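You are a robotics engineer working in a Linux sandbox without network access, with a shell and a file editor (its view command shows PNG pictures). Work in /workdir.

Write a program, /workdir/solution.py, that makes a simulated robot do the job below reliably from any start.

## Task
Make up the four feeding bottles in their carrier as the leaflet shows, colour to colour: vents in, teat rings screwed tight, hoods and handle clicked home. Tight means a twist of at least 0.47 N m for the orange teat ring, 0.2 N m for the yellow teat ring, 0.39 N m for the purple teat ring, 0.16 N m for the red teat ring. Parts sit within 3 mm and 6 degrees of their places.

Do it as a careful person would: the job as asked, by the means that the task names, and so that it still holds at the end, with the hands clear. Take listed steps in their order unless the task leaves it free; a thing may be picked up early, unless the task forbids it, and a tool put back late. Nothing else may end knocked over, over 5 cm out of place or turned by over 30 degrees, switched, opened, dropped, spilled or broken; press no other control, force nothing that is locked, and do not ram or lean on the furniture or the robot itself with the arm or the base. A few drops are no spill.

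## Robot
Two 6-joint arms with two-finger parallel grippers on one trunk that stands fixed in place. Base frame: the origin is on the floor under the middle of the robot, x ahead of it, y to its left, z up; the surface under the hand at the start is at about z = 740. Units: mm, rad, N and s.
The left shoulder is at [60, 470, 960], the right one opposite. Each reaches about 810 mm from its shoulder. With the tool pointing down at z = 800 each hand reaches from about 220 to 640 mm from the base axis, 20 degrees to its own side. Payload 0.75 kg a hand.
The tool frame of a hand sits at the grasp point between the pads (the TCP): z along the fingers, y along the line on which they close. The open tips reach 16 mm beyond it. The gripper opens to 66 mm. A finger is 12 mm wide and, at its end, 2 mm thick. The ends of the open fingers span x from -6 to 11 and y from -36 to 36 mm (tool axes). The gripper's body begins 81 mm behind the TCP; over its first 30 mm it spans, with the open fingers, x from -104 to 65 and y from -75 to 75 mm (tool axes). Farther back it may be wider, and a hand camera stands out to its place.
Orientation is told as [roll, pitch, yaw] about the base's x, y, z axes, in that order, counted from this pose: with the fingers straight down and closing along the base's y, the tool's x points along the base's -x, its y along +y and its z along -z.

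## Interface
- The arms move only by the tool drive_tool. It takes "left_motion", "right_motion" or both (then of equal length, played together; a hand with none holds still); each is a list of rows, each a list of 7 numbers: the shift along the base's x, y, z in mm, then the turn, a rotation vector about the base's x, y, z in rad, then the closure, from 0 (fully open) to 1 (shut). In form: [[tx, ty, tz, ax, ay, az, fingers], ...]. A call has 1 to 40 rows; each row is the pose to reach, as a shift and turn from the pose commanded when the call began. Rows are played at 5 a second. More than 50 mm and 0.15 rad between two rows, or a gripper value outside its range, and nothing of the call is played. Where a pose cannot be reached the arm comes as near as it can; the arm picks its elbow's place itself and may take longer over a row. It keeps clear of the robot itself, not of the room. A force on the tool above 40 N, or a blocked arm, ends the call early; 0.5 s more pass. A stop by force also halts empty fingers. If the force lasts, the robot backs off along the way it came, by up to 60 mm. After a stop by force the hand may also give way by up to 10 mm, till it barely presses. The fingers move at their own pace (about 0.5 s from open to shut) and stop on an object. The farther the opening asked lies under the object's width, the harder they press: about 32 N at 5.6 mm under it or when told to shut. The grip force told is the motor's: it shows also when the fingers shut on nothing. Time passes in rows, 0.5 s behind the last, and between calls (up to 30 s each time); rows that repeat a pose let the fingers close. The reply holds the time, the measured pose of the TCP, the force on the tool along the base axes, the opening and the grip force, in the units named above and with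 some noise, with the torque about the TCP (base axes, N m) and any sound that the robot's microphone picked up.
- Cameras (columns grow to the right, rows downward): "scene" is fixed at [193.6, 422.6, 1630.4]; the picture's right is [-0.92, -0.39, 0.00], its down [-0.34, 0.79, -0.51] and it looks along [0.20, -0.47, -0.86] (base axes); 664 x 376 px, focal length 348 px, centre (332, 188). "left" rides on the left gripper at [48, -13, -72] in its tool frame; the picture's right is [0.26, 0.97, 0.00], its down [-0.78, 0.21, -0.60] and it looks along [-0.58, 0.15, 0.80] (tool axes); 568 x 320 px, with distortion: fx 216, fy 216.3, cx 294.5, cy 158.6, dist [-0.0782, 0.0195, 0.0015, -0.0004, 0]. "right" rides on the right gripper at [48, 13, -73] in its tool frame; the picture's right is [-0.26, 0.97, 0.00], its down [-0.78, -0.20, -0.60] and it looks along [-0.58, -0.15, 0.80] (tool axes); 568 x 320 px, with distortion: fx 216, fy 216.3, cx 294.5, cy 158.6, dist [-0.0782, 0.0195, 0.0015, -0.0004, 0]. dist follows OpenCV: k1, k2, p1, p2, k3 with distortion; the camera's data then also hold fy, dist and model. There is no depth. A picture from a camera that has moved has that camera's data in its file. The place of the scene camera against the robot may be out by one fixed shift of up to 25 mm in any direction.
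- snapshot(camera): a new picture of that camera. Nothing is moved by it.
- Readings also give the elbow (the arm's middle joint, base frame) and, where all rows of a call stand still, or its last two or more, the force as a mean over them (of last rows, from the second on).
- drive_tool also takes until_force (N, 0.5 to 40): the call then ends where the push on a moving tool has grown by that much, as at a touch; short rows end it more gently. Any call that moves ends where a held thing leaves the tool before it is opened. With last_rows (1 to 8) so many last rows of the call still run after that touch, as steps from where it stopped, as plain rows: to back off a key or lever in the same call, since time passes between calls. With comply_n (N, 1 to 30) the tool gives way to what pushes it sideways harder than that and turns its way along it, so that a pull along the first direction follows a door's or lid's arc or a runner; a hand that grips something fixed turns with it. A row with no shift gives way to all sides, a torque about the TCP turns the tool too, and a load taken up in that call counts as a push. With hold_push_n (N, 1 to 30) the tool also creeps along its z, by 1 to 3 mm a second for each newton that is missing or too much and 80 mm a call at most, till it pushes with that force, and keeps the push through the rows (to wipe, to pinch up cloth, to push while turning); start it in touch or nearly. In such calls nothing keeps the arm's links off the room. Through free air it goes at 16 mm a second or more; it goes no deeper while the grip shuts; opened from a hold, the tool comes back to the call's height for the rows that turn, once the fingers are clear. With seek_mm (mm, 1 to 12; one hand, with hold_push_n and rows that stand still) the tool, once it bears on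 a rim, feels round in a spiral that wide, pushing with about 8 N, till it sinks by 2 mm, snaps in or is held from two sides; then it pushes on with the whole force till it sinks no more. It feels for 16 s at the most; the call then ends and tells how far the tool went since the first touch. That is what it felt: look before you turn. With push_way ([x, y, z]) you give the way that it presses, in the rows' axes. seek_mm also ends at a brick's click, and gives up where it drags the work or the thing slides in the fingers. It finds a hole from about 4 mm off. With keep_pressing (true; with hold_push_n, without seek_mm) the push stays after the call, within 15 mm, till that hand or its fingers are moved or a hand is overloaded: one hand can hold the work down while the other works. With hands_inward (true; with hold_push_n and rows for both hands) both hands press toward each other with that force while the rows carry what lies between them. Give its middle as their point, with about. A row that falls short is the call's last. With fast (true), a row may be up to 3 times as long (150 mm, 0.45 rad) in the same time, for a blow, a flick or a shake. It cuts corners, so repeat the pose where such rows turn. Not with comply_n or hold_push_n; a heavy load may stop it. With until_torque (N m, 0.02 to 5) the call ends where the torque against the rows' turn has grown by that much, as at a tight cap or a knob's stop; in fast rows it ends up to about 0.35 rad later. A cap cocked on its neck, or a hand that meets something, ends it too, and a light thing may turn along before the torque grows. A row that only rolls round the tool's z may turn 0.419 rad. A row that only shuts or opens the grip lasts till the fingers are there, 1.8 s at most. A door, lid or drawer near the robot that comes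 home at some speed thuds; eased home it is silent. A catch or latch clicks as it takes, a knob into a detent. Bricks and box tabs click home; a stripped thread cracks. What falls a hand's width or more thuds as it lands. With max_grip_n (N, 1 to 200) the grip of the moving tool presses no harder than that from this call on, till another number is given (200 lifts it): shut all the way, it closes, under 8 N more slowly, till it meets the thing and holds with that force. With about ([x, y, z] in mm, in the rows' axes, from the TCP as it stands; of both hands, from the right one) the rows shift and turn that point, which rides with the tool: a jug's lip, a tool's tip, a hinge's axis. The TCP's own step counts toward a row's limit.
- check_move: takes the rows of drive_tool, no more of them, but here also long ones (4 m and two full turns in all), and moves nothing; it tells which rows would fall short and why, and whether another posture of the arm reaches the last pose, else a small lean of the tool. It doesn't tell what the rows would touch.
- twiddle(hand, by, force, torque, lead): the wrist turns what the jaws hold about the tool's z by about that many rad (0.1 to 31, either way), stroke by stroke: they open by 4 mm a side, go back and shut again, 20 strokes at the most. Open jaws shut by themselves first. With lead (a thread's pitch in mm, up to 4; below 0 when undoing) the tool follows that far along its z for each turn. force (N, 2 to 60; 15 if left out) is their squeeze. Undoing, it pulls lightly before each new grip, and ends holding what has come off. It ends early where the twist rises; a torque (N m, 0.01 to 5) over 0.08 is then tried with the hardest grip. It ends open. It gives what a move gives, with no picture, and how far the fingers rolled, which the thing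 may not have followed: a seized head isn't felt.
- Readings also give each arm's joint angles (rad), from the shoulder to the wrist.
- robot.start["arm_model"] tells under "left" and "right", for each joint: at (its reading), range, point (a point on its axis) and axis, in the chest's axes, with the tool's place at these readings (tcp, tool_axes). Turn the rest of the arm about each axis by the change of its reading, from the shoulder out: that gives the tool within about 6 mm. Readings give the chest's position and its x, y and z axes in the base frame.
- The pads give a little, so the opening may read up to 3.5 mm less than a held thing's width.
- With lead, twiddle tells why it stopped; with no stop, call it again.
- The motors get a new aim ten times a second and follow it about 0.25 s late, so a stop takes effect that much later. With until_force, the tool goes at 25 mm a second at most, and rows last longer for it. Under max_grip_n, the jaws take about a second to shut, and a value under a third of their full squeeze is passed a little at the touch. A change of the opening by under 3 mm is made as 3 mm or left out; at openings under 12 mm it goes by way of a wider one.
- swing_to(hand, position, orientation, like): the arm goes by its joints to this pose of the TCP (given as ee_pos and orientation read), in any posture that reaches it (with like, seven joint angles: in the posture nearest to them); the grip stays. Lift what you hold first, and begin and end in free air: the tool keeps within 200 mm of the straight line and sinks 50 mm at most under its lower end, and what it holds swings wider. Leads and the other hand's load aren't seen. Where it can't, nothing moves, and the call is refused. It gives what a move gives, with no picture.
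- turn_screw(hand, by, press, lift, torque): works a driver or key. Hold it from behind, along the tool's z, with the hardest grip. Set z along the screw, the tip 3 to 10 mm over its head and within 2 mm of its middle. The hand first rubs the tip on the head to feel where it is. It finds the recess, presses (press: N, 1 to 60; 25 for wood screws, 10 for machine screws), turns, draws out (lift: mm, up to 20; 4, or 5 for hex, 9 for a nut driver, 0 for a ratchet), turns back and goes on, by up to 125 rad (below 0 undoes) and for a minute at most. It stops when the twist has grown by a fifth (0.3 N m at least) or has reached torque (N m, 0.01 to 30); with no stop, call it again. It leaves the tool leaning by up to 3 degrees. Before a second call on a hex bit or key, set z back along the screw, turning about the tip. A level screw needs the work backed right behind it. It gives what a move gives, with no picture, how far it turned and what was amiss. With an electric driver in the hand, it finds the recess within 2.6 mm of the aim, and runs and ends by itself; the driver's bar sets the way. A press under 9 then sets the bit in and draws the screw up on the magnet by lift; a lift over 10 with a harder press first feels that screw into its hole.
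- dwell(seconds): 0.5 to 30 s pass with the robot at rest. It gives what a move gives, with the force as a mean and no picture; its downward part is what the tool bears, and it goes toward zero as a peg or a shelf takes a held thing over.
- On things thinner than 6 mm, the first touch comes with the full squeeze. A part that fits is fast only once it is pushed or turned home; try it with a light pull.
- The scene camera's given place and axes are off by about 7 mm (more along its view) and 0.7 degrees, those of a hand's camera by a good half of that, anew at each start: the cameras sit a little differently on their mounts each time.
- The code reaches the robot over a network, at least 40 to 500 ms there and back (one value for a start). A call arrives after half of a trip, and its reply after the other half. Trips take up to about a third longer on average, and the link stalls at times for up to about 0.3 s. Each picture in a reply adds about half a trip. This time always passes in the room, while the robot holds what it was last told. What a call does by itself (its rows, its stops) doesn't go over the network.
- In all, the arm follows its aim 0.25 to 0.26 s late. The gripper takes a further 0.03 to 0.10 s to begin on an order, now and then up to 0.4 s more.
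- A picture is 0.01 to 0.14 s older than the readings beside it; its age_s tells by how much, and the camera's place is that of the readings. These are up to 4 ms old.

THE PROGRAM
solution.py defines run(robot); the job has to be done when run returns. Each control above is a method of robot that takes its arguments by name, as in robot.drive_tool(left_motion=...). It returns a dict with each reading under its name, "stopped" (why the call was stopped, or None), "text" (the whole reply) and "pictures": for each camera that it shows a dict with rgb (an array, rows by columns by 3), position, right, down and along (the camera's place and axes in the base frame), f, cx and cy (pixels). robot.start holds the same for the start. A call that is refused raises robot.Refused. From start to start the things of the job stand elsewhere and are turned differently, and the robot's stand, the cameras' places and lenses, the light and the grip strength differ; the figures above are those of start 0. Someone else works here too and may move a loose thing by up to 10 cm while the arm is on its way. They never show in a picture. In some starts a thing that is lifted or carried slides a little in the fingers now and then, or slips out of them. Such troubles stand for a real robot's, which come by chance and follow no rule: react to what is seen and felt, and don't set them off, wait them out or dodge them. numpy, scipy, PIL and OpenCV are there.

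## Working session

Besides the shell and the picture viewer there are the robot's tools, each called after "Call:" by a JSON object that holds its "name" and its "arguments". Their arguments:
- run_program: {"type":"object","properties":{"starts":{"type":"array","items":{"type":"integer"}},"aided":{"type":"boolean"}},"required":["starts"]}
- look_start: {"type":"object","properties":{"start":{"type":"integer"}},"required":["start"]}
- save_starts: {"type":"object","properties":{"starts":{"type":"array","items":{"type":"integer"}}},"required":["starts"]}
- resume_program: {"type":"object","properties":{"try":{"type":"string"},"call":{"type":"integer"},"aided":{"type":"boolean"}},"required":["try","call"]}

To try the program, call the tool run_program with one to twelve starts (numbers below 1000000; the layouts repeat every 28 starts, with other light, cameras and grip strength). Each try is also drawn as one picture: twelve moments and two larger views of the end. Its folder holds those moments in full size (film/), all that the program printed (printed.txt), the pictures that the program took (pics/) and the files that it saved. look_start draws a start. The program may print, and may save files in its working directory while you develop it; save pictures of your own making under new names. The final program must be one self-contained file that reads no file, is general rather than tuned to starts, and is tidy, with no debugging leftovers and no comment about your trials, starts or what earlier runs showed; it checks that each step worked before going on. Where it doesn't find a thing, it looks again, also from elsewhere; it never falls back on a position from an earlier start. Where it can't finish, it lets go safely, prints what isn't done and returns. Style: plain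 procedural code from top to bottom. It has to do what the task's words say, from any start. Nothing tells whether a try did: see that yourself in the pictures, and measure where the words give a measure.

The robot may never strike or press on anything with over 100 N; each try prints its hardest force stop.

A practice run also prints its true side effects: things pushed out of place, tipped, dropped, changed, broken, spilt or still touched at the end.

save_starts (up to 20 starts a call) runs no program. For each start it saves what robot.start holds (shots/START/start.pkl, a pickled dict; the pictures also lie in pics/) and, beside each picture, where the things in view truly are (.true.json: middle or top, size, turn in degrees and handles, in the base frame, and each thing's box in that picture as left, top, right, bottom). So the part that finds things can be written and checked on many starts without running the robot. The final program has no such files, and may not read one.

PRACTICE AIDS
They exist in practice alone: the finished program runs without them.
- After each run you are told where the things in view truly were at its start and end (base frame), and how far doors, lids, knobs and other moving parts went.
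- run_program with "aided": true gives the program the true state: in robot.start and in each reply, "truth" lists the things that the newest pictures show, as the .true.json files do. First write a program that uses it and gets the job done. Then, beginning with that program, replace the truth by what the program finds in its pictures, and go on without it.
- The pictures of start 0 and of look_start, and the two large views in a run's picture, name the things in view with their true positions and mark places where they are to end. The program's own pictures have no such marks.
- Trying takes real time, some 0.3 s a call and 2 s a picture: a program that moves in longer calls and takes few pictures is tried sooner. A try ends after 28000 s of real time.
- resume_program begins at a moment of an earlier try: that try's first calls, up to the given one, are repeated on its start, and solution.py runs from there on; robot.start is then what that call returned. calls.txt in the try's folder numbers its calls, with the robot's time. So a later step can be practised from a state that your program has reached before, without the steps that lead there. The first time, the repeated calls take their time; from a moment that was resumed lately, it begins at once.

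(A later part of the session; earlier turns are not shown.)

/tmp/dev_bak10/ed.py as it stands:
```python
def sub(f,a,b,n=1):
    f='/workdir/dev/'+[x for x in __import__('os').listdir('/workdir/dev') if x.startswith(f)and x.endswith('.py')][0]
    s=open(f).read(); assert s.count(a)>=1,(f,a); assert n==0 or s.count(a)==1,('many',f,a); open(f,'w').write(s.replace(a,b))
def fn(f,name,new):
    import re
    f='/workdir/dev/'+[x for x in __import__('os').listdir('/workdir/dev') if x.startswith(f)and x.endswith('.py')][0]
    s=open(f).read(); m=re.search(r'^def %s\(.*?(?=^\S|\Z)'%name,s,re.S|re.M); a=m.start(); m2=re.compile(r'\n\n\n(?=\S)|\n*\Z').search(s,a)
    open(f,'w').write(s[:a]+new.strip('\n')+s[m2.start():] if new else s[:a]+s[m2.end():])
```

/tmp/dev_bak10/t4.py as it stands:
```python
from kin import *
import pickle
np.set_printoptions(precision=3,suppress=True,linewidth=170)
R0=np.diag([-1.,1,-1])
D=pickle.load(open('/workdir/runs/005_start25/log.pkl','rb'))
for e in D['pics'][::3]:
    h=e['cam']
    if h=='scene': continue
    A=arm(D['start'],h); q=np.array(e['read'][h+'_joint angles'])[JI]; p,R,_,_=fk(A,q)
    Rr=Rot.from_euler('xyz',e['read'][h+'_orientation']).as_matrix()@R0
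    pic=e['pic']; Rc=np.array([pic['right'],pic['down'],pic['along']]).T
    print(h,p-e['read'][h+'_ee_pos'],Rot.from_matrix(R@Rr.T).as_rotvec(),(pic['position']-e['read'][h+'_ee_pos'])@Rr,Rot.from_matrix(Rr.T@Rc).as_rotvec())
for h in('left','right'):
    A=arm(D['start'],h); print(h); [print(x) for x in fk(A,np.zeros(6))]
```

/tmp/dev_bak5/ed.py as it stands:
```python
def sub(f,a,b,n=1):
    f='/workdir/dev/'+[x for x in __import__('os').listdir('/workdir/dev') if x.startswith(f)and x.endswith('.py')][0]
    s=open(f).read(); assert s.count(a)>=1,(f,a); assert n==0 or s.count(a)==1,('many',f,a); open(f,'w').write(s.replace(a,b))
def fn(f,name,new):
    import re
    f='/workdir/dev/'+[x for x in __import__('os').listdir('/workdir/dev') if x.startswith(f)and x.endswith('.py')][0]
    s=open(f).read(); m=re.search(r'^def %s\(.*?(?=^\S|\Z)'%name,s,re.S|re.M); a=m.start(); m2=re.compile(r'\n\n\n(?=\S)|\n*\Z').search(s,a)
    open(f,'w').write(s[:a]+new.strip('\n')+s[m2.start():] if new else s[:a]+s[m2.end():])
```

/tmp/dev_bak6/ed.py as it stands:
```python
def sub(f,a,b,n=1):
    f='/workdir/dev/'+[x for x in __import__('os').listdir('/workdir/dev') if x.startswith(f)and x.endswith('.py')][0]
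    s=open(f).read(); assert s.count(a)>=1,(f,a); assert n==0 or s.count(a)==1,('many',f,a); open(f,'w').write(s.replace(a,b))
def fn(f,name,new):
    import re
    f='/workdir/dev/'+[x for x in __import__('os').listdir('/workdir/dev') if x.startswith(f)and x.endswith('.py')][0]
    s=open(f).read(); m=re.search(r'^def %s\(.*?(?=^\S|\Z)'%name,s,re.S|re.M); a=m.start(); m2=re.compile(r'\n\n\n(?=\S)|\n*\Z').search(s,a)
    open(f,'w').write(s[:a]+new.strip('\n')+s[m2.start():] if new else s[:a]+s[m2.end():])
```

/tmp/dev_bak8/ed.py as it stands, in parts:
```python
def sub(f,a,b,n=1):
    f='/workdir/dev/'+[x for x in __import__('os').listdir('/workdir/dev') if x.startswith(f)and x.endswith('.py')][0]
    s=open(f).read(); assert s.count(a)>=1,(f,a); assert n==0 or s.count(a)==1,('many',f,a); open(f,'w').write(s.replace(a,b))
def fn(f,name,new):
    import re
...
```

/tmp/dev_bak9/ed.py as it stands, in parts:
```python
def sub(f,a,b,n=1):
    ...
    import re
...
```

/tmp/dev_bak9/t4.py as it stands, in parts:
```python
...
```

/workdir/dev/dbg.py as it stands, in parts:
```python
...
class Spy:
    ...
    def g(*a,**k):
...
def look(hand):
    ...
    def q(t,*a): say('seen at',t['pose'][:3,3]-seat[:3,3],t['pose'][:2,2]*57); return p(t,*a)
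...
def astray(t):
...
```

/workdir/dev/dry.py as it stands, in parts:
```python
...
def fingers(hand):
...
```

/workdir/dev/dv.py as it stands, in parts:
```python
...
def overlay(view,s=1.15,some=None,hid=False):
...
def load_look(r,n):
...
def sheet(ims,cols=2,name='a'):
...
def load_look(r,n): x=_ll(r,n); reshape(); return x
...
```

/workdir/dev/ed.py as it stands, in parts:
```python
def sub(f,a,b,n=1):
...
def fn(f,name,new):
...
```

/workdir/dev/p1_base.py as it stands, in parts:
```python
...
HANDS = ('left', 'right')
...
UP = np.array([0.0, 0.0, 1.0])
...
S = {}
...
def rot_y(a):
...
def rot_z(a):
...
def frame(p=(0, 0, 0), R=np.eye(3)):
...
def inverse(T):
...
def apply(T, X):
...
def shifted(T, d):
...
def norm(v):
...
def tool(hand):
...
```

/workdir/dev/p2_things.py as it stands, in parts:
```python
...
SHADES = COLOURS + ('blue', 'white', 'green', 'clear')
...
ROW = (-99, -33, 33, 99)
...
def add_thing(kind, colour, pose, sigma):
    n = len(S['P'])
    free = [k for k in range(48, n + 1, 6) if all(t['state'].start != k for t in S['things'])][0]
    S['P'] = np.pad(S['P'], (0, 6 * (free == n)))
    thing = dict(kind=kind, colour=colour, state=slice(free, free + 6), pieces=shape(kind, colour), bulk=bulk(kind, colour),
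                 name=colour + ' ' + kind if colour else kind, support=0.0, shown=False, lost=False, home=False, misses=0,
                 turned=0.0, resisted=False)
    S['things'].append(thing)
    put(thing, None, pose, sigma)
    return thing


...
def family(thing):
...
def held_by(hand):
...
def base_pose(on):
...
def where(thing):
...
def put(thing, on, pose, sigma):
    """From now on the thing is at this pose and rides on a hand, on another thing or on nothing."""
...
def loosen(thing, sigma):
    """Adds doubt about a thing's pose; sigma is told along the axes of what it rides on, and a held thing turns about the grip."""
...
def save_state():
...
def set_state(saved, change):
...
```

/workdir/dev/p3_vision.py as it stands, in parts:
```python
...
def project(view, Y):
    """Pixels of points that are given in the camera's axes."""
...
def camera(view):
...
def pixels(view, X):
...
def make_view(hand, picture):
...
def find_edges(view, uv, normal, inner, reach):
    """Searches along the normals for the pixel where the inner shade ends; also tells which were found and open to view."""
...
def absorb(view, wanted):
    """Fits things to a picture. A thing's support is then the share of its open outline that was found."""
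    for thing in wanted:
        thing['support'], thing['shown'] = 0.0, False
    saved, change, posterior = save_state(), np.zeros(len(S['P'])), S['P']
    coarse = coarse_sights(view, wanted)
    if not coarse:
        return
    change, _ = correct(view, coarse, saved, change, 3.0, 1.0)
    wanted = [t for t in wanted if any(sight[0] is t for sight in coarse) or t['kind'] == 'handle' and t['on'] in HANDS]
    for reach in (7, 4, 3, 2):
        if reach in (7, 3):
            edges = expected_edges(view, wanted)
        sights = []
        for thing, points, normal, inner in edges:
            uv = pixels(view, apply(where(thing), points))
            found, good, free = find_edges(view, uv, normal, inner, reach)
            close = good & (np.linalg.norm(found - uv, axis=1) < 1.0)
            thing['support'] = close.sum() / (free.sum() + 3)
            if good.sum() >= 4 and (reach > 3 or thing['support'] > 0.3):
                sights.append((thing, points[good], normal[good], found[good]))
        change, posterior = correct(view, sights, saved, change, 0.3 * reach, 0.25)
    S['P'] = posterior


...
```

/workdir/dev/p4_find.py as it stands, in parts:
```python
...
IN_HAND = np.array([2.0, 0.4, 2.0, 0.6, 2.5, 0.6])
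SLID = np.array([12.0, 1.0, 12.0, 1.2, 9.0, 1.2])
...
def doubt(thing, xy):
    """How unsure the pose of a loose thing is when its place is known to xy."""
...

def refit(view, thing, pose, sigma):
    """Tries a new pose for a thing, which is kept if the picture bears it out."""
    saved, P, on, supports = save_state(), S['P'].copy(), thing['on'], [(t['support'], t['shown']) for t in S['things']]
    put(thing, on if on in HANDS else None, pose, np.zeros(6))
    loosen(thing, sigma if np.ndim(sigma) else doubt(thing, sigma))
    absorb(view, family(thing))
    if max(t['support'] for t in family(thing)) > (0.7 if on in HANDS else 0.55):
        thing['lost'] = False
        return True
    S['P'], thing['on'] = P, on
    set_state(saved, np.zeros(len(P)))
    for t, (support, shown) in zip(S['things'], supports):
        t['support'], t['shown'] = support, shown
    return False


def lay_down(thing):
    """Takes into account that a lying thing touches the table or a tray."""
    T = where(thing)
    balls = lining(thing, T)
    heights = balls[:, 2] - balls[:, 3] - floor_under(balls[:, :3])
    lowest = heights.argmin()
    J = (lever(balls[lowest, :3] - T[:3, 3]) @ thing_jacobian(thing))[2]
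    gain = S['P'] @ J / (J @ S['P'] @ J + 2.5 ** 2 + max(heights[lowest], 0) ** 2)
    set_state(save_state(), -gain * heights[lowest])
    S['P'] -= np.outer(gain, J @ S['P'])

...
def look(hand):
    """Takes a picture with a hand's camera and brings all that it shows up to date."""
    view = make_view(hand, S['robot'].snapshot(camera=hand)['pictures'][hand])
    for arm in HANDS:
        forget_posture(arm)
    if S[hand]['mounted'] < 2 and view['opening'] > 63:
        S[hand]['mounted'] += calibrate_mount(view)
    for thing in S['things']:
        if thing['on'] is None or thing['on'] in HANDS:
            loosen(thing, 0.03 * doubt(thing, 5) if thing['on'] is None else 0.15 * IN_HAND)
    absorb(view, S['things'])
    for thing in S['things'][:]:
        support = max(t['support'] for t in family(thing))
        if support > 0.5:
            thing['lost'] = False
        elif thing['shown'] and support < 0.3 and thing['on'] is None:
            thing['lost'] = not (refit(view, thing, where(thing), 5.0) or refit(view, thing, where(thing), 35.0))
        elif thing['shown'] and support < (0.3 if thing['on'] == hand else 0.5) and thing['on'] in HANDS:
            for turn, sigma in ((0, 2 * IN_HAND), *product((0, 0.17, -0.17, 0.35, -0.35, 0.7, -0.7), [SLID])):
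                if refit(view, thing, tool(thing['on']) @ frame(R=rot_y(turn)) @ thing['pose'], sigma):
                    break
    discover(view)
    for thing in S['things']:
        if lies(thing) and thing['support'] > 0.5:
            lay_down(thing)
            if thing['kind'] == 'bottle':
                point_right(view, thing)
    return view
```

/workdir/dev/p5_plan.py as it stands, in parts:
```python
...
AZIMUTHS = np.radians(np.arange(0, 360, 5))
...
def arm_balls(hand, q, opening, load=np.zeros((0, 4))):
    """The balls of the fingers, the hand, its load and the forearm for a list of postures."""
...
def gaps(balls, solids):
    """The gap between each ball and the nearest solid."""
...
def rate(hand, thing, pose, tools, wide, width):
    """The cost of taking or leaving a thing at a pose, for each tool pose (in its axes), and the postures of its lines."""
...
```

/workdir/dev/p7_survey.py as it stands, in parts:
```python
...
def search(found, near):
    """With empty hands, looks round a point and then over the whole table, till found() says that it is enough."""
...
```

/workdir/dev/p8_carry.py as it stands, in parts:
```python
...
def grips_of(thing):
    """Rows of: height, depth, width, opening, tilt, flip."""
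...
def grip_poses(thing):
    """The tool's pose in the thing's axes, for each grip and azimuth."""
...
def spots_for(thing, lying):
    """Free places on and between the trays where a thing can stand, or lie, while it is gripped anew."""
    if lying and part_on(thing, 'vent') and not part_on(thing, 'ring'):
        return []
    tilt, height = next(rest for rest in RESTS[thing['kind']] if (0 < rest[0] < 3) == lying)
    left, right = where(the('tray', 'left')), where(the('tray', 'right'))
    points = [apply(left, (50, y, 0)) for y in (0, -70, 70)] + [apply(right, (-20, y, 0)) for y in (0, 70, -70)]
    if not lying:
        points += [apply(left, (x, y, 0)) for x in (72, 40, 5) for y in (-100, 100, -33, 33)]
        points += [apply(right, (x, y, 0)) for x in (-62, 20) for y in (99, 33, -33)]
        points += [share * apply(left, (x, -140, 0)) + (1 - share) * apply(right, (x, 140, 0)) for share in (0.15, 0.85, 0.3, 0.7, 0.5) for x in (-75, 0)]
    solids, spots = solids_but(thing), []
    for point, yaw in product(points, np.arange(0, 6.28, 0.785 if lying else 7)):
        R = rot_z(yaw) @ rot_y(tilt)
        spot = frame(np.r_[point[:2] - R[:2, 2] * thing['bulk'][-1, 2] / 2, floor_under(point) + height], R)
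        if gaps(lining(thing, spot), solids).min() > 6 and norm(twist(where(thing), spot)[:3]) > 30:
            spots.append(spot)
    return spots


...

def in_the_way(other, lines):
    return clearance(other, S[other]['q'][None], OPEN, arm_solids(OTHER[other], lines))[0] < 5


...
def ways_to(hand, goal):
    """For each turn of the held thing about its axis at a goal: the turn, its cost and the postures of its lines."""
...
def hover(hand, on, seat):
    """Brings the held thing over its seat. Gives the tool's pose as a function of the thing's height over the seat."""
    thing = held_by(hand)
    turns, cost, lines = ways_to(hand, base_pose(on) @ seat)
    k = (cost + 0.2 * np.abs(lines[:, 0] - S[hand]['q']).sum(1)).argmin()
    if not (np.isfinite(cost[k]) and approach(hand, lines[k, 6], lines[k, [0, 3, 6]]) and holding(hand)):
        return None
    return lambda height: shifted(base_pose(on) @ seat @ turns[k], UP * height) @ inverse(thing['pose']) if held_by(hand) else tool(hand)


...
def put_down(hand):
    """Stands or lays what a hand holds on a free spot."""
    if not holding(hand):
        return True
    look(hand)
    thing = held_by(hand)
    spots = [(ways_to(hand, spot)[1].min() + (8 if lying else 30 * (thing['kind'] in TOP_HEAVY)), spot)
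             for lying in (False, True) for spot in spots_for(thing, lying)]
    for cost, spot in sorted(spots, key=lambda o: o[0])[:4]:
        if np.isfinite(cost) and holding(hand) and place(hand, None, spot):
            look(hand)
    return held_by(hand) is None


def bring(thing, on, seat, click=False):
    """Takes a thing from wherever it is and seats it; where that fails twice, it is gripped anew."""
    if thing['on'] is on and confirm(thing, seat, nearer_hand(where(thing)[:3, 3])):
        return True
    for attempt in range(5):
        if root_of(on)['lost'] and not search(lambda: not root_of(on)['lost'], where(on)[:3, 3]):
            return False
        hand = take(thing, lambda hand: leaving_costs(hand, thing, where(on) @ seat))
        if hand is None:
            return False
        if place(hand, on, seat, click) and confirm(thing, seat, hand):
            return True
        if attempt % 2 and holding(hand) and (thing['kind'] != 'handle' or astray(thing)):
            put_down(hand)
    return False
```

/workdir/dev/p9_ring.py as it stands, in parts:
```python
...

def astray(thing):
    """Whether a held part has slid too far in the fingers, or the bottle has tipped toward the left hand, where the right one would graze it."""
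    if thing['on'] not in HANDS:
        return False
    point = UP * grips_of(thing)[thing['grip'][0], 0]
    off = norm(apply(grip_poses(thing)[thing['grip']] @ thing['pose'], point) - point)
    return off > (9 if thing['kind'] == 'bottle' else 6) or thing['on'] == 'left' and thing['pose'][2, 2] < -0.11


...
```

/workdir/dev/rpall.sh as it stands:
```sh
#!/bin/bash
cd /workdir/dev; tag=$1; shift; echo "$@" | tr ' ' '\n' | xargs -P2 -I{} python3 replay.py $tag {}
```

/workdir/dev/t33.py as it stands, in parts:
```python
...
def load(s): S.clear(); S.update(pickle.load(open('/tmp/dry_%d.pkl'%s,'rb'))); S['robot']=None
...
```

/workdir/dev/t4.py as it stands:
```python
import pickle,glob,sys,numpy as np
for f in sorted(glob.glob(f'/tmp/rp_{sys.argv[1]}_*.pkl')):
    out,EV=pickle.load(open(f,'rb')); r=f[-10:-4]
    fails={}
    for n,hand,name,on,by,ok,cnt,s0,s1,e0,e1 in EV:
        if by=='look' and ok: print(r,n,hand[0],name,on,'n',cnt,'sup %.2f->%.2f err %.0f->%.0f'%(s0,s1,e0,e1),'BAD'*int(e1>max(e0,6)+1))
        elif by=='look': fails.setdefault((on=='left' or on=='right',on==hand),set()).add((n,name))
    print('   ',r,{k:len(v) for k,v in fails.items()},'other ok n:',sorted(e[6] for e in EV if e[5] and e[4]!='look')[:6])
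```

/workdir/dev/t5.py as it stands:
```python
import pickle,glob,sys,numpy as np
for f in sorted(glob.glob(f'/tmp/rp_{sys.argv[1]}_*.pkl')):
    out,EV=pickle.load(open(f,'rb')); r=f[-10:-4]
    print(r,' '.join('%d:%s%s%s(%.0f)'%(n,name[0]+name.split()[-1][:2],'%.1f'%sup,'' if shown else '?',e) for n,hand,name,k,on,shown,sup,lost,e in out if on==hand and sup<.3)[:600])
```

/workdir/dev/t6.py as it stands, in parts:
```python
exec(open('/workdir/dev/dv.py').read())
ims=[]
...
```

View /workdir/v/a.png

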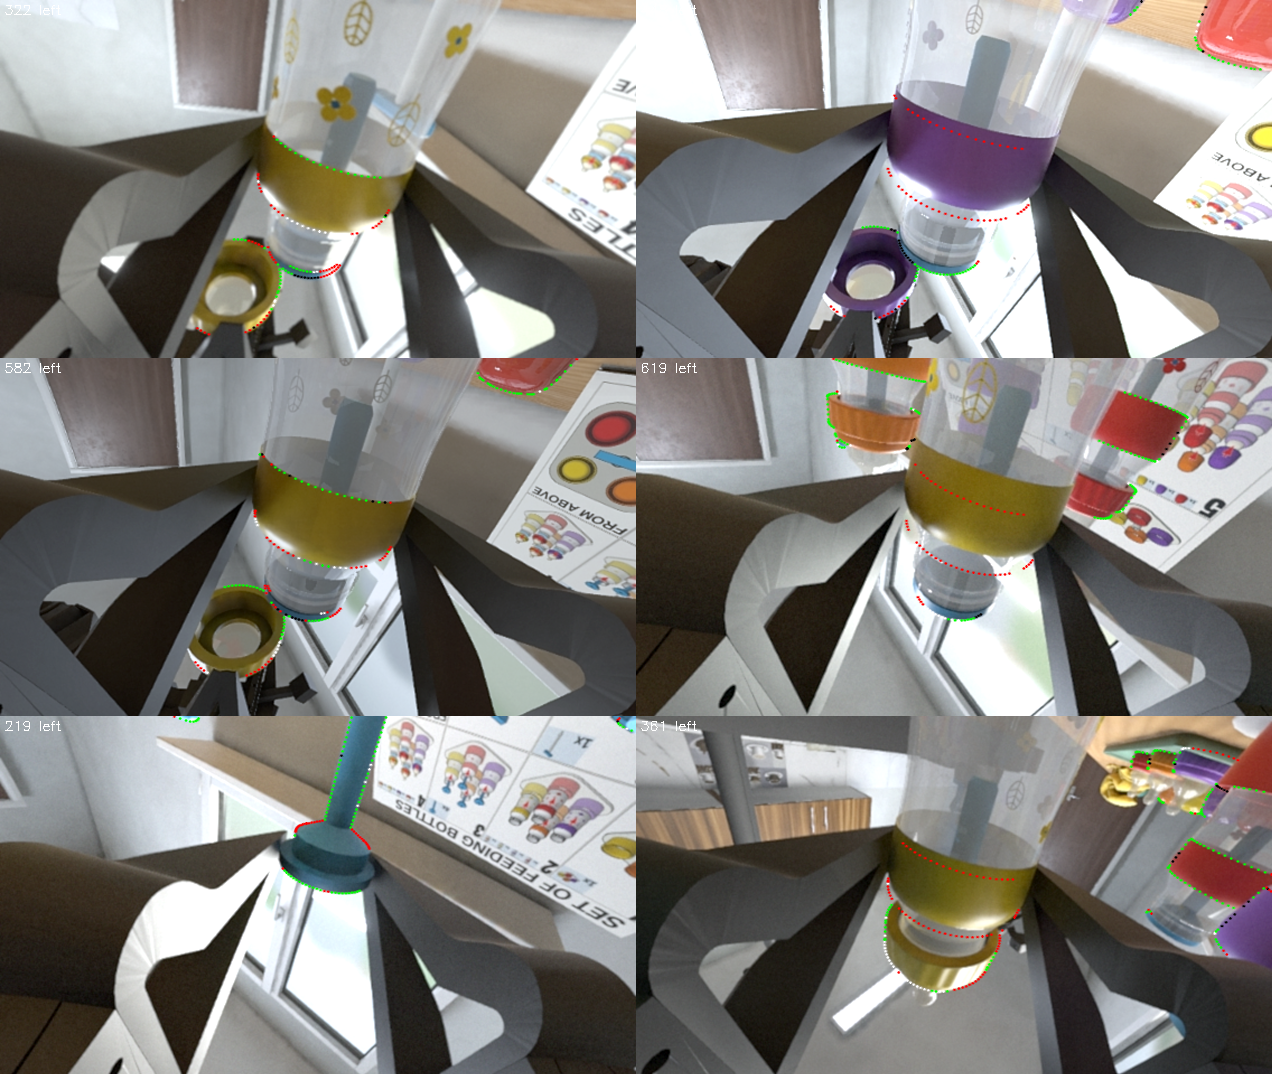

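```bash
cd /workdir/dev; cat > t7.py <<'E'
exec(open('/workdir/dev/dv.py').read())
_absorb=absorb
def absorb(view,wanted):
    b=held_by(view['hand']); g=lambda:(apply(b['pose'],74*UP),b['pose'][:3,2]*57); a=g(); _absorb(view,wanted); print('  ',len(wanted),*a,'->',*g(),'%.2f'%b['support'])
ims=[]
for a in sys.argv[1:]:
    r,n=a.split(':'); print(a); hand,p=load_look(r,int(n)); v=make_view(hand,p); b=held_by(hand); ims.append(overlay(v,1.12,hid=True))
    ims.append(cv2.resize(cv2.cvtColor(np.uint8(255*v['maps'][SHADES.index(b['colour'])]),cv2.COLOR_GRAY2BGR),None,fx=1.12,fy=1.12))
    look(hand)
sheet(ims)
E
python3 t7.py 038_66:448 038_56:619 038_55:361
```

```text
038_66:448
   20 [ 5.39 -0.11 -0.65] [-56.93  -0.29  -2.78] -> [ 5.68 -0.38  0.12] [-56.88  -0.41  -3.72] 0.00
038_56:619
   20 [2.35 0.   2.61] [-56.97   0.    -1.82] -> [4.73 0.17 4.42] [-56.98   0.07  -1.6 ] 0.00
038_55:361
   20 [ 0.93 -0.56  5.46] [-56.97  -0.31  -1.68] -> [ 1.07 -0.48  5.96] [-56.98  -0.26  -1.55] 0.00
```

View /workdir/v/a.png

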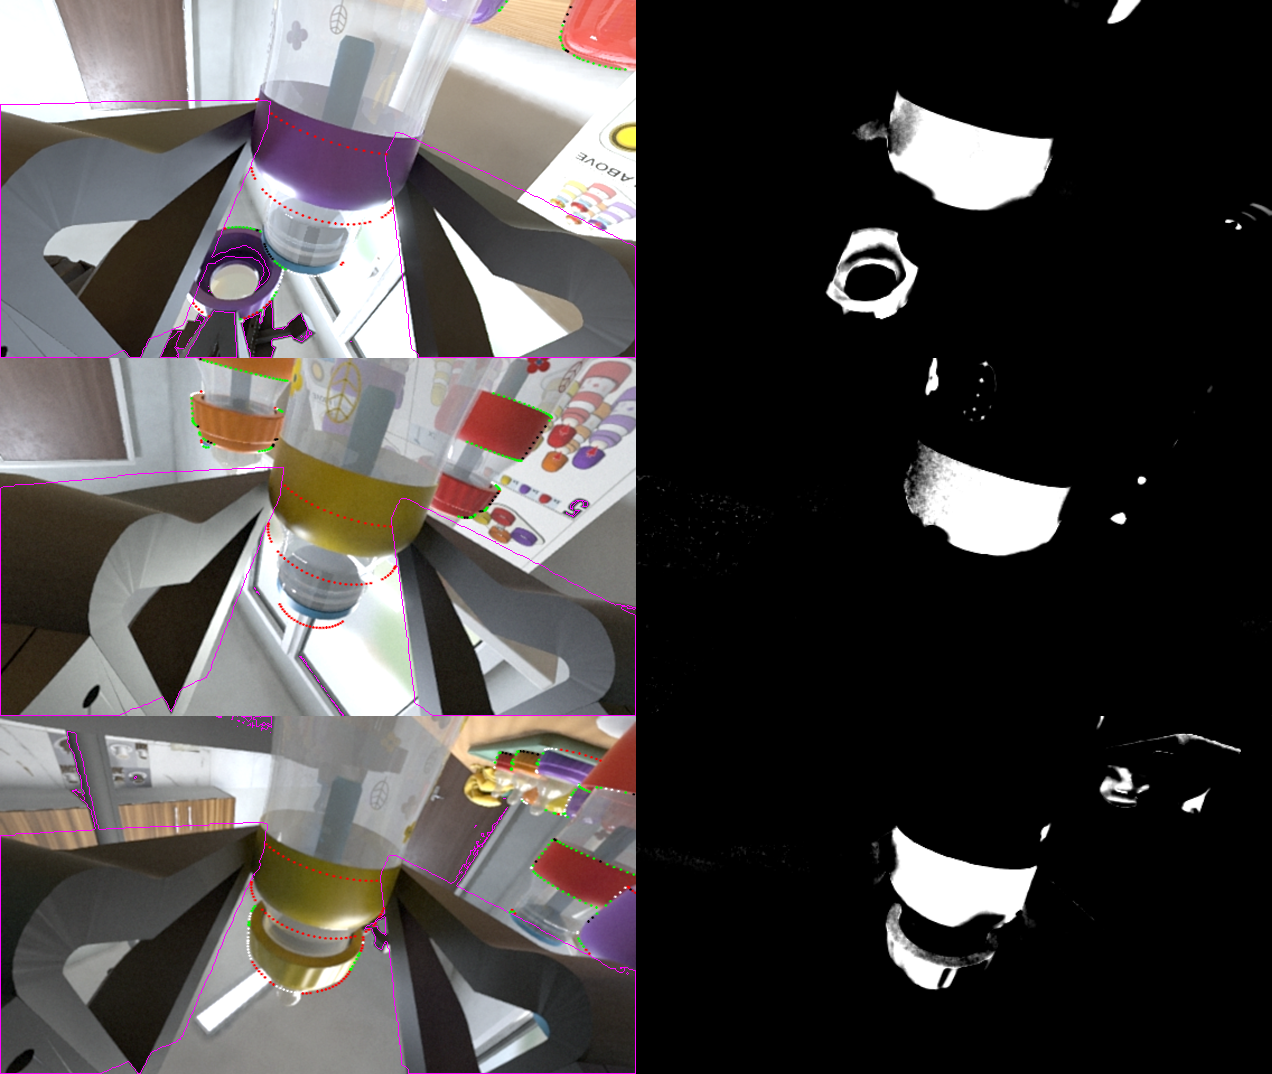

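```bash
cd /workdir/dev; cat > e1.py <<'E'
from ed import *
sub('p3','''    """Fits things to a picture. A thing's support is then the share of its open outline that was found."""
    for thing in wanted:
        thing['support'], thing['shown'] = 0.0, False
''','''    """Fits things to a picture. A thing's support is then the share of its open outline that was found, its points their number."""
    for thing in wanted:
        thing.update(support=0.0, points=0, shown=False)
''')
sub('p3','''            uv = pixels(view, apply(where(thing), points))
            found, good, free = find_edges(view, uv, normal, inner, reach)
            close = good & (np.linalg.norm(found - uv, axis=1) < 1.0)
            thing['support'] = close.sum() / (free.sum() + 3)
''','''            Y = apply(inverse(camera(view)) @ where(thing), points)
            uv = project(view, Y)
            found, good, free = find_edges(view, uv, normal, inner, reach)
            close = good & (np.linalg.norm(found - uv, axis=1) < np.maximum(1.0, 0.5 * view['f'] / np.linalg.norm(Y, axis=1)))
            thing.update(support=close.sum() / (free.sum() + 3), points=close.sum())
''')
sub('p2',"support=0.0, shown=False, lost=False, home=False, misses=0,\n                 turned","support=0.0, points=0, shown=False, lost=False, home=False,\n                 misses=0, turned")
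fn('p4','refit','''
def refit(view, thing, pose, sigma):
    """Tries a new pose for a thing, which is kept if the picture bears it out."""
    saved, P, before = save_state(), S['P'].copy(), [dict(t) for t in S['things']]
    held = thing['on'] in HANDS
    put(thing, thing['on'] if held else None, pose, np.zeros(6))
    loosen(thing, sigma if np.ndim(sigma) else doubt(thing, sigma))
    absorb(view, family(thing))
    if any(t['support'] > 0.55 and t['points'] >= (22 if held else 12) for t in family(thing)):
        thing['lost'] = False
        return True
    for t, old in zip(S['things'], before):
        t.update(old)
    S['P'] = P
    set_state(saved, np.zeros(len(P)))
    return False


def refit_held(view, thing):
    """Seeks a thing that has slid or turned in the fingers, also where it was gripped."""
    tries = [(frame(R=rot_y(turn)) @ thing['pose'], SLID) for turn in (0, 0.17, -0.17, 0.35, -0.35, 0.7, -0.7)]
    gripped = inverse(grip_poses(thing)[thing['grip']])
    for pose, sigma in [(thing['pose'], 2 * IN_HAND), *tries[:1], (gripped, SLID), *tries[1:]]:
        if refit(view, thing, tool(thing['on']) @ pose, sigma):
            break
''')
sub('p4','''        elif thing['shown'] and support < (0.3 if thing['on'] == hand else 0.5) and thing['on'] in HANDS:
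            for turn, sigma in ((0, 2 * IN_HAND), *product((0, 0.17, -0.17, 0.35, -0.35, 0.7, -0.7), [SLID])):
                if refit(view, thing, tool(thing['on']) @ frame(R=rot_y(turn)) @ thing['pose'], sigma):
                    break
''','''        if thing['on'] in HANDS and thing['support'] < (0.3 if thing['on'] == hand else 0.5) and (thing['shown'] or astray(thing)):
            refit_held(view, thing)
''')
E
python3 e1.py; grep -n "grip=\|'grip'" p*.py; python3 t7.py 038_66:448 038_56:619 038_55:361 038_58:345 038_58:347
```

```text
p4_find.py:51:    gripped = inverse(grip_poses(thing)[thing['grip']])
p8_carry.py:143:    thing.update(grip=(grip, azimuth), height=height, width=width, wide=wide, home=False)
p8_carry.py:308:            first[thing['on']][thing['grip']] = 0
p9_ring.py:53:    point = UP * grips_of(thing)[thing['grip'][0], 0]
p9_ring.py:54:    off = norm(apply(grip_poses(thing)[thing['grip']] @ thing['pose'], point) - point)
p9_ring.py:161:    bottle.update(grip=BY_RING, height=106, width=47, wide=OPEN, lost=False)
p9_ring.py:172:    bottle.update(grip=BY_BAND, height=height, width=width)
038_66:448
   20 [ 5.39 -0.11 -0.65] [-56.93  -0.29  -2.78] -> [ 5.68 -0.38  0.12] [-56.88  -0.41  -3.72] 0.00
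   2 [ 5.68 -0.38  0.12] [-56.88  -0.41  -3.72] -> [ 5.09 -0.68  2.74] [-56.47  -0.27  -7.74] 0.69
038_56:619
   20 [2.35 0.   2.61] [-56.97   0.    -1.82] -> [4.73 0.17 4.42] [-56.98   0.07  -1.6 ] 0.00
   2 [4.73 0.17 4.42] [-56.98   0.07  -1.6 ] -> [12.21 -0.63  1.96] [-56.78   0.15  -4.95] 0.62
038_55:361
   20 [ 0.93 -0.56  5.46] [-56.97  -0.31  -1.68] -> [ 1.07 -0.48  5.96] [-56.98  -0.26  -1.55] 0.00
   3 [ 1.07 -0.48  5.96] [-56.98  -0.26  -1.55] -> [ 1.41 -0.31  8.11] [-56.84   0.08  -4.29] 0.78
038_58:345
   20 [ 10.48  -0.05 -57.97] [  7.62  -0.45 -56.49] -> [  9.24  -1.16 -54.5 ] [  5.08  -1.27 -56.76] 0.55
   2 [  9.24  -1.16 -54.5 ] [  5.08  -1.27 -56.76] -> [  9.24  -1.16 -54.5 ] [  5.08  -1.27 -56.76] 0.55
   2 [  9.24  -1.16 -54.5 ] [  5.08  -1.27 -56.76] -> [  9.24  -1.16 -54.5 ] [  5.08  -1.27 -56.76] 0.55
   2 [  9.24  -1.16 -54.5 ] [  5.08  -1.27 -56.76] -> [  9.24  -1.16 -54.5 ] [  5.08  -1.27 -56.76] 0.55
   2 [  9.24  -1.16 -54.5 ] [  5.08  -1.27 -56.76] -> [  9.23  -1.16 -54.51] [  5.09  -1.26 -56.76] 0.55
   2 [  9.24  -1.16 -54.5 ] [  5.08  -1.27 -56.76] -> [  9.24  -1.16 -54.5 ] [  5.08  -1.27 -56.76] 0.55
   2 [  9.24  -1.16 -54.5 ] [  5.08  -1.27 -56.76] -> [  9.22  -1.16 -54.51] [  5.09  -1.26 -56.76] 0.55
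   2 [  9.24  -1.16 -54.5 ] [  5.08  -1.27 -56.76] -> [  9.24  -1.16 -54.51] [  5.08  -1.27 -56.76] 0.55
   2 [  9.24  -1.16 -54.5 ] [  5.08  -1.27 -56.76] -> [  9.23  -1.16 -54.51] [  5.09  -1.26 -56.76] 0.55
   2 [  9.24  -1.16 -54.5 ] [  5.08  -1.27 -56.76] -> [  9.24  -1.16 -54.51] [  5.09  -1.27 -56.76] 0.55
038_58:347
   20 [-15.15  -1.5    3.16] [-45.67   0.26  34.11] -> [-17.82  -1.7    3.36] [-45.8    0.29  33.93] 0.00
   1 [-17.82  -1.7    3.36] [-45.8    0.29  33.93] -> [-17.86  -1.71   3.32] [-45.8    0.29  33.93] 0.00
   1 [-17.82  -1.7    3.36] [-45.8    0.29  33.93] -> [-17.89  -1.71   3.32] [-45.8    0.29  33.93] 0.00
   2 [-17.89  -1.71   3.32] [-45.8    0.29  33.93] -> [-17.89  -1.71   3.32] [-45.8    0.29  33.93] 0.00
   2 [-17.89  -1.71   3.32] [-45.8    0.29  33.93] -> [-17.89  -1.71   3.32] [-45.8    0.29  33.93] 0.00
   2 [ 3. -0.  3.] [-56.97  -0.    -1.99] -> [ 4.01 -0.21  5.14] [-56.97   0.17  -1.98] 0.76
```

```bash
cd /workdir/dev; cat > t8.py <<'E'
exec(open('/workdir/dev/dv.py').read())
for a in sys.argv[1:]:
    r,n=a.split(':'); hand,p=load_look(r,int(n)); look(hand); t=held_by(hand); print(a,t['name'],t['pose'][:3,3],t['pose'][:3,2]*57)
    for lying in (False,True):
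        sp=spots_for(t,lying); print(len(sp))
        for up in (0,2,4,7): print(up,np.array([ways_to(hand,shifted(s,up*UP))[1].min() for s in sp[:14]]))
E
python3 t8.py 038_58:358 038_89:327
```

```text
038_58:358 yellow ring [ 3.19  0.53 19.25] [  4.87  -0.53 -56.79]
15
0 [inf inf inf inf inf inf inf inf inf inf inf inf inf inf]
2 [inf inf inf inf inf inf inf inf inf inf inf inf inf inf]
4 [inf inf inf inf inf inf inf inf inf inf inf inf inf inf]
7 [inf inf inf inf inf inf inf inf inf inf inf inf inf inf]
24
0 [inf inf inf inf inf inf inf inf inf inf inf inf inf inf]
2 [inf inf inf inf inf inf inf inf inf inf inf inf inf inf]
4 [inf inf inf inf inf inf inf inf inf inf inf inf inf inf]
7 [inf inf inf inf inf inf inf inf inf inf inf inf inf inf]
038_89:327 yellow ring [-2.14  0.03 13.18] [ -2.01   0.03 -56.96]
17
0 [inf inf inf inf inf inf inf inf inf inf inf inf inf inf]
2 [inf inf inf inf inf inf inf inf inf inf inf inf inf inf]
4 [inf inf inf inf inf inf inf inf inf inf inf inf inf inf]
7 [inf inf inf inf inf inf inf inf inf inf inf inf inf inf]
24
0 [inf inf inf inf inf inf inf inf inf inf inf inf inf inf]
2 [inf inf inf inf inf inf inf inf inf inf inf inf inf inf]
4 [inf inf inf inf inf inf inf inf inf inf inf inf inf inf]
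7 [inf inf inf inf inf inf inf inf inf inf inf inf inf inf]
```

```bash
cd /workdir/dev; cat > t8.py <<'E'
exec(open('/workdir/dev/dv.py').read())
_cl=clearance
def clearance(hand,q,opening,solids,*a):
    r=_cl(hand,q,opening,solids,*a); b=arm_balls(hand,q[:1],np.ravel(opening)[:1])[0]; g=gaps(b,solids); print('   cl',len(q),r.max(),'ball',g.argmin(),g.min(),b[g.argmin()],np.ravel(opening)[0]); return r
for a in sys.argv[1:]:
    r,n=a.split(':'); hand,p=load_look(r,int(n)); look(hand); t=held_by(hand); print(a,t['name'],t['pose'][:3,3],t['pose'][:3,2]*57,t['wide'],t['width'])
    sp=spots_for(t,False)
    for s in sp[3:5]: print(s[:3,3],ways_to(hand,s)[1].min())
E
python3 t8.py 038_58:358 038_89:327
```

```text
038_58:358 yellow ring [ 3.19  0.53 19.25] [  4.87  -0.53 -56.79] 64.0 47.0
[441.36 291.76 744.  ] inf
[445.52 491.72 744.  ] inf
038_89:327 yellow ring [-2.14  0.03 13.18] [ -2.01   0.03 -56.96] 64.0 47.0
[541.91 244.4  744.  ] inf
[546.24 444.35 744.  ] inf
```

```bash
cd /workdir/dev; cat > t9.py <<'E'
import glob,re,numpy as np,pickle,os
Z={}
for f in glob.glob('/workdir/runs/03[28]_*/log.txt'):
    L=open(f).read().split('\n'); kind=None
    for i,l in enumerate(L):
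        m=re.search(r' pick (left|right) (?:\w+ )?(ring|hood|vent|bottle|handle)',l)
        if m: kind=m.group(2)
        if ' shut ' in l and kind:
            m=re.search(r'-> \[(.*?)\]',L[i-1]); Z.setdefault(kind,[]).append([float(x) for x in m.group(1).split()][:3] if m else [0,0,0]); kind=None
for k,v in Z.items():
    v=np.array(v); print(k,len(v),'z',np.percentile(v[:,2],[0,5,25,50,75,95,100]),'xy',np.percentile(np.hypot(v[:,0],v[:,1]),[50,75,95,100]).round(1))
E
python3 t9.py
```

```text
bottle 233 z [-3.5 -1.8  0.   0.   0.   1.7  2.7] xy [0.  1.2 2.1 3.7]
vent 95 z [-2.4  -0.93  0.    0.    0.    1.4   2.7 ] xy [0.  1.6 2.3 3.6]
ring 78 z [-2.1  -1.13  0.    0.    0.    1.13  2.3 ] xy [0.  1.6 3.3 5.3]
hood 86 z [-2.1   -0.975  0.     0.     0.     1.75   3.6  ] xy [0.  1.4 3.  4.6]
handle 22 z [-1.     0.     0.     0.     0.     1.355  4.6  ] xy [0.  0.8 1.8 2.9]
```

```bash
cd /workdir/dev; cat > e1.py <<'E'
from ed import *
fn('p9_ring','astray','''
def astray(thing):
    """Whether a held part has slid too far in the fingers, or the bottle has tipped toward the left hand, where the right one would graze it."""
    return thing['on'] in HANDS and (slid(thing) > (9 if thing['kind'] == 'bottle' else 7) or thing['on'] == 'left' and thing['pose'][2, 2] < -0.11)
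''')
sub('p8','''def in_the_way(''','''def slid(thing):
    """How far a held thing has moved in the fingers."""
    point = UP * grips_of(thing)[thing['grip'][0], 0]
    return norm(apply(grip_poses(thing)[thing['grip']] @ thing['pose'], point) - point)


def in_the_way(''')
sub('p8',"(thing['kind'] != 'handle' or astray(thing))","(thing['kind'] != 'handle' or slid(thing) > 6)")
sub('p4',"(thing['shown'] or astray(thing))","(thing['shown'] or slid(thing) > 9)")
sub('p8',"for x in (-62, 20) for y in (99, 33, -33)]","for x in (-62, 20) for y in ROW[::-1]] + [apply(right, (75, y, 0)) for y in (85, -85)]")
fn('p8','ways_to','''
def ways_to(hand, on, seat):
    """For each turn of the held thing about its axis at a seat: the turn, its cost and the postures of its lines.

    On a free spot, fingers that reach a little below the thing may be the first to touch."""
    thing = held_by(hand)
    turns = frame(R=rot_z(np.array([0, np.pi]) if thing['kind'] == 'handle' else AZIMUTHS))
    for up in (0,) if on else (0, 5):
        cost, lines = rate(hand, thing, shifted(base_pose(on) @ seat, up * UP), turns @ inverse(thing['pose']), thing['wide'], thing['width'])
        if np.isfinite(cost).any():
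            break
    return turns, cost + 4 * up, lines
''')
sub('p8',"ways_to(hand, base_pose(on) @ seat)","ways_to(hand, on, seat)")
sub('p8',"ways_to(hand, spot)[1]","ways_to(hand, None, spot)[1]")
E
python3 e1.py; cat > t8.py <<'E'
exec(open('/workdir/dev/dv.py').read())
for a in sys.argv[1:]:
    r,n=a.split(':'); hand,p=load_look(r,int(n)); look(hand); t=held_by(hand); print(a,t['name'],t['pose'][:3,3],t['pose'][:3,2]*57)
    for lying in (False,True):
        sp=spots_for(t,lying); print(np.array([ways_to(hand,None,s)[1].min() for s in sp]))
E
python3 t8.py 038_58:358 038_89:327; time ./rpall.sh new 038_55 038_56 038_57 038_58 038_66 038_67 038_68 038_73 038_82 038_89 038_90 038_91 032_44 032_47 032_53 032_54
```

```text
038_58:358 yellow ring [ 3.19  0.53 19.25] [  4.87  -0.53 -56.79]
[ inf  inf  inf  inf  inf  inf  inf  inf  inf  inf  inf  inf  inf  inf  inf 4.02  inf 6.19]
[inf inf inf inf inf inf inf inf inf inf inf inf inf inf inf inf inf inf inf inf inf inf inf inf]
038_89:327 yellow ring [-2.14  0.03 13.18] [ -2.01   0.03 -56.96]
[  inf   inf   inf   inf   inf   inf   inf   inf   inf   inf   inf   inf   inf   inf   inf 25.09 25.09   inf]
[inf inf inf inf inf inf inf inf inf inf inf inf inf inf inf inf inf inf inf inf inf inf inf inf]
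real	7m31.122s
user	13m53.922s
sys	0m4.675s
```

```bash
cd /workdir/dev; python3 t4.py new | grep -v "other ok"; python3 t5.py new; cat > t10.py <<'E'
import pickle,glob,sys,numpy as np
A,B=sys.argv[1:3]
for f in sorted(glob.glob(f'/tmp/rp_{B}_*.pkl')):
    r=f[-10:-4]; o=[{(x[0],x[3]):x for x in pickle.load(open(f'/tmp/rp_{t}_{r}.pkl','rb'))[0]} for t in (A,B)]
    s=lambda d:'ok %d weak %d lost %d'%(sum(x[6]>.5 for x in d.values()),sum(x[5] and x[6]<.3 for x in d.values()),sum(x[7] for x in d.values()))
    worse=['%d:%s(%.0f>%.0f)'%(k[0],x[2],o[0][k][8],x[8]) for k,x in o[1].items() if k in o[0] and x[2]==o[0][k][2] and x[8]>o[0][k][8]+3 and x[8]<300]
    better=sum(k in o[0] and x[8]<o[0][k][8]-3 for k,x in o[1].items())
    print(r,s(o[0]),'|',s(o[1]),'better',better,'worse',' '.join(worse)[:300])
E
python3 t10.py old new
```

```text
032_53 498 r carrier None n 82 sup 0.00->0.94 err 38->5 
038_67 18 l red bottle None n 19 sup 0.00->0.83 err 3->3 
038_73 217 l vent None n 11 sup 0.00->0.81 err 87->87 
038_82 4 r orange hood None n 28 sup 0.16->0.78 err 7->8 BAD
038_89 172 r vent None n 17 sup 0.05->0.85 err 62->8 
038_89 318 r yellow hood None n 56 sup 0.06->0.95 err 9->4 
038_89 318 r purple hood None n 74 sup 0.10->0.96 err 9->6 
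038_89 321 r red ring None n 26 sup 0.21->0.90 err 10->7 
038_90 470 r carrier None n 77 sup 0.00->0.28 err 44->22 
038_90 549 r red hood None n 13 sup 0.00->0.72 err nan->nan 
032_44 
032_47 143:vve0.0(2)
032_53 
032_54 
038_55 904:hha0.1(nan) 909:hha0.1?(nan)
038_56 
038_57 62:rbo0.0?(3) 65:rbo0.0?(4) 70:rbo0.0?(5)
038_58 
038_66 
038_67 
038_68 
038_73 36:pbo0.0(5)
038_82 
038_89 35:ybo0.0?(8) 38:ybo0.0?(7)
038_90 
038_91 190:vve0.0(6)
032_44 ok 1606 weak 26 lost 0 | ok 1620 weak 26 lost 0 better 0 worse 
032_47 ok 1453 weak 33 lost 1 | ok 1463 weak 27 lost 1 better 1 worse 
032_53 ok 1618 weak 28 lost 17 | ok 1631 weak 23 lost 17 better 0 worse 
032_54 ok 2180 weak 28 lost 0 | ok 2192 weak 20 lost 0 better 0 worse 566:orange ring(4>12)
038_55 ok 1737 weak 73 lost 5 | ok 1792 weak 43 lost 4 better 0 worse 10:vent(5>9)
038_56 ok 1731 weak 44 lost 0 | ok 1742 weak 33 lost 0 better 3 worse 
038_57 ok 1622 weak 25 lost 15 | ok 1625 weak 24 lost 14 better 0 worse 
038_58 ok 703 weak 14 lost 28 | ok 728 weak 18 lost 28 better 58 worse 
038_66 ok 1560 weak 77 lost 3 | ok 1625 weak 24 lost 5 better 2 worse 584:yellow ring(4>12)
038_67 ok 1595 weak 29 lost 13 | ok 1603 weak 27 lost 13 better 0 worse 
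038_68 ok 260 weak 15 lost 16 | ok 295 weak 0 lost 0 better 0 worse 
038_73 ok 1881 weak 42 lost 9 | ok 1891 weak 40 lost 9 better 0 worse 522:orange ring(5>13)
038_82 ok 1578 weak 52 lost 10 | ok 1602 weak 41 lost 10 better 1 worse 
038_89 ok 1112 weak 63 lost 0 | ok 1143 weak 36 lost 0 better 0 worse 
038_90 ok 1474 weak 23 lost 8 | ok 1488 weak 25 lost 8 better 0 worse 316:yellow ring(5>14)
038_91 ok 1524 weak 18 lost 2 | ok 1534 weak 16 lost 2 better 0 worse 322:yellow ring(5>15)
```

```bash
cd /workdir/dev; cat > t11.py <<'E'
import pickle,glob,sys,numpy as np
for f in sorted(glob.glob(f'/tmp/rp_{sys.argv[1]}_*.pkl')):
    out,EV=pickle.load(open(f,'rb')); r=f[-10:-4]
    for n,hand,name,on,by,ok,cnt,s0,s1,e0,e1 in EV:
        if by=='refit_held' and ok and not(r=='038_58' and n>347): print(r,n,'own  ' if hand==on else 'other',name,'n',cnt,'%.2f>%.2f err %.0f>%.0f'%(s0,s1,e0,e1))
E
python3 t11.py new | sort -k3,3 -s
```

```text
032_47 547 other red bottle n 67 0.30>0.36 err 4>4
032_47 646 other purple bottle n 86 0.30>0.76 err 4>3
032_54 566 other orange ring n 31 0.43>0.56 err 4>12
032_54 679 other purple bottle n 62 0.38>0.56 err 5>5
038_55 594 other red bottle n 69 0.33>0.26 err 7>5
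038_55 601 other red bottle n 40 0.00>0.00 err 6>6
038_55 677 other purple bottle n 63 0.34>0.35 err 7>7
038_55 686 other purple bottle n 40 0.42>0.58 err 6>6
038_56 375 other purple bottle n 64 0.33>0.35 err 7>8
038_56 587 other red bottle n 101 0.29>0.71 err 7>7
038_57 357 other yellow bottle n 62 0.33>0.42 err 4>4
038_58 344 other yellow ring n 34 0.49>0.64 err 7>4
038_58 347 other yellow ring n 21 0.39>0.67 err 6>5
038_66 450 other purple ring n 26 0.37>0.56 err 6>7
038_66 451 other purple bottle n 17 0.06>0.79 err 9>5
038_66 584 other yellow ring n 36 0.42>0.59 err 4>12
038_67 176 other vent n 36 0.42>0.92 err 4>3
038_73 369 other purple bottle n 29 0.43>0.90 err 5>5
038_73 522 other orange ring n 34 0.46>0.56 err 5>13
038_82 373 other yellow bottle n 81 0.00>0.00 err 5>5
038_82 389 other yellow bottle n 55 0.30>0.26 err 7>6
038_89 343 other yellow bottle n 38 0.33>0.02 err 8>7
038_89 345 other yellow bottle n 53 0.00>0.00 err 7>8
038_90 316 other yellow ring n 32 0.48>0.63 err 5>14
038_90 344 other yellow bottle n 67 0.33>0.60 err 7>6
038_90 437 other red ring n 33 0.41>0.58 err 5>5
038_90 601 other purple ring n 18 0.47>0.61 err 11>11
038_90 630 other purple bottle n 63 0.41>0.33 err 13>14
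038_91 322 other yellow ring n 33 0.40>0.61 err 5>15
038_91 438 other red ring n 30 0.41>0.56 err 6>5
038_91 466 other red bottle n 81 0.34>0.30 err 8>7
038_91 622 other purple ring n 25 0.43>0.62 err 5>6
038_91 656 other purple bottle n 59 0.33>0.33 err 8>8
038_55 361 own   yellow bottle n 82 0.00>0.82 err 2>3
038_56 619 own   yellow bottle n 37 0.00>0.62 err 10>5
038_58 347 own   yellow bottle n 45 0.00>0.76 err 37>4
038_66 448 own   purple bottle n 55 0.00>0.69 err 9>6
038_66 450 own   purple bottle n 53 0.00>0.68 err 9>6
038_73 39 own   purple bottle n 31 0.00>0.91 err 6>5
```

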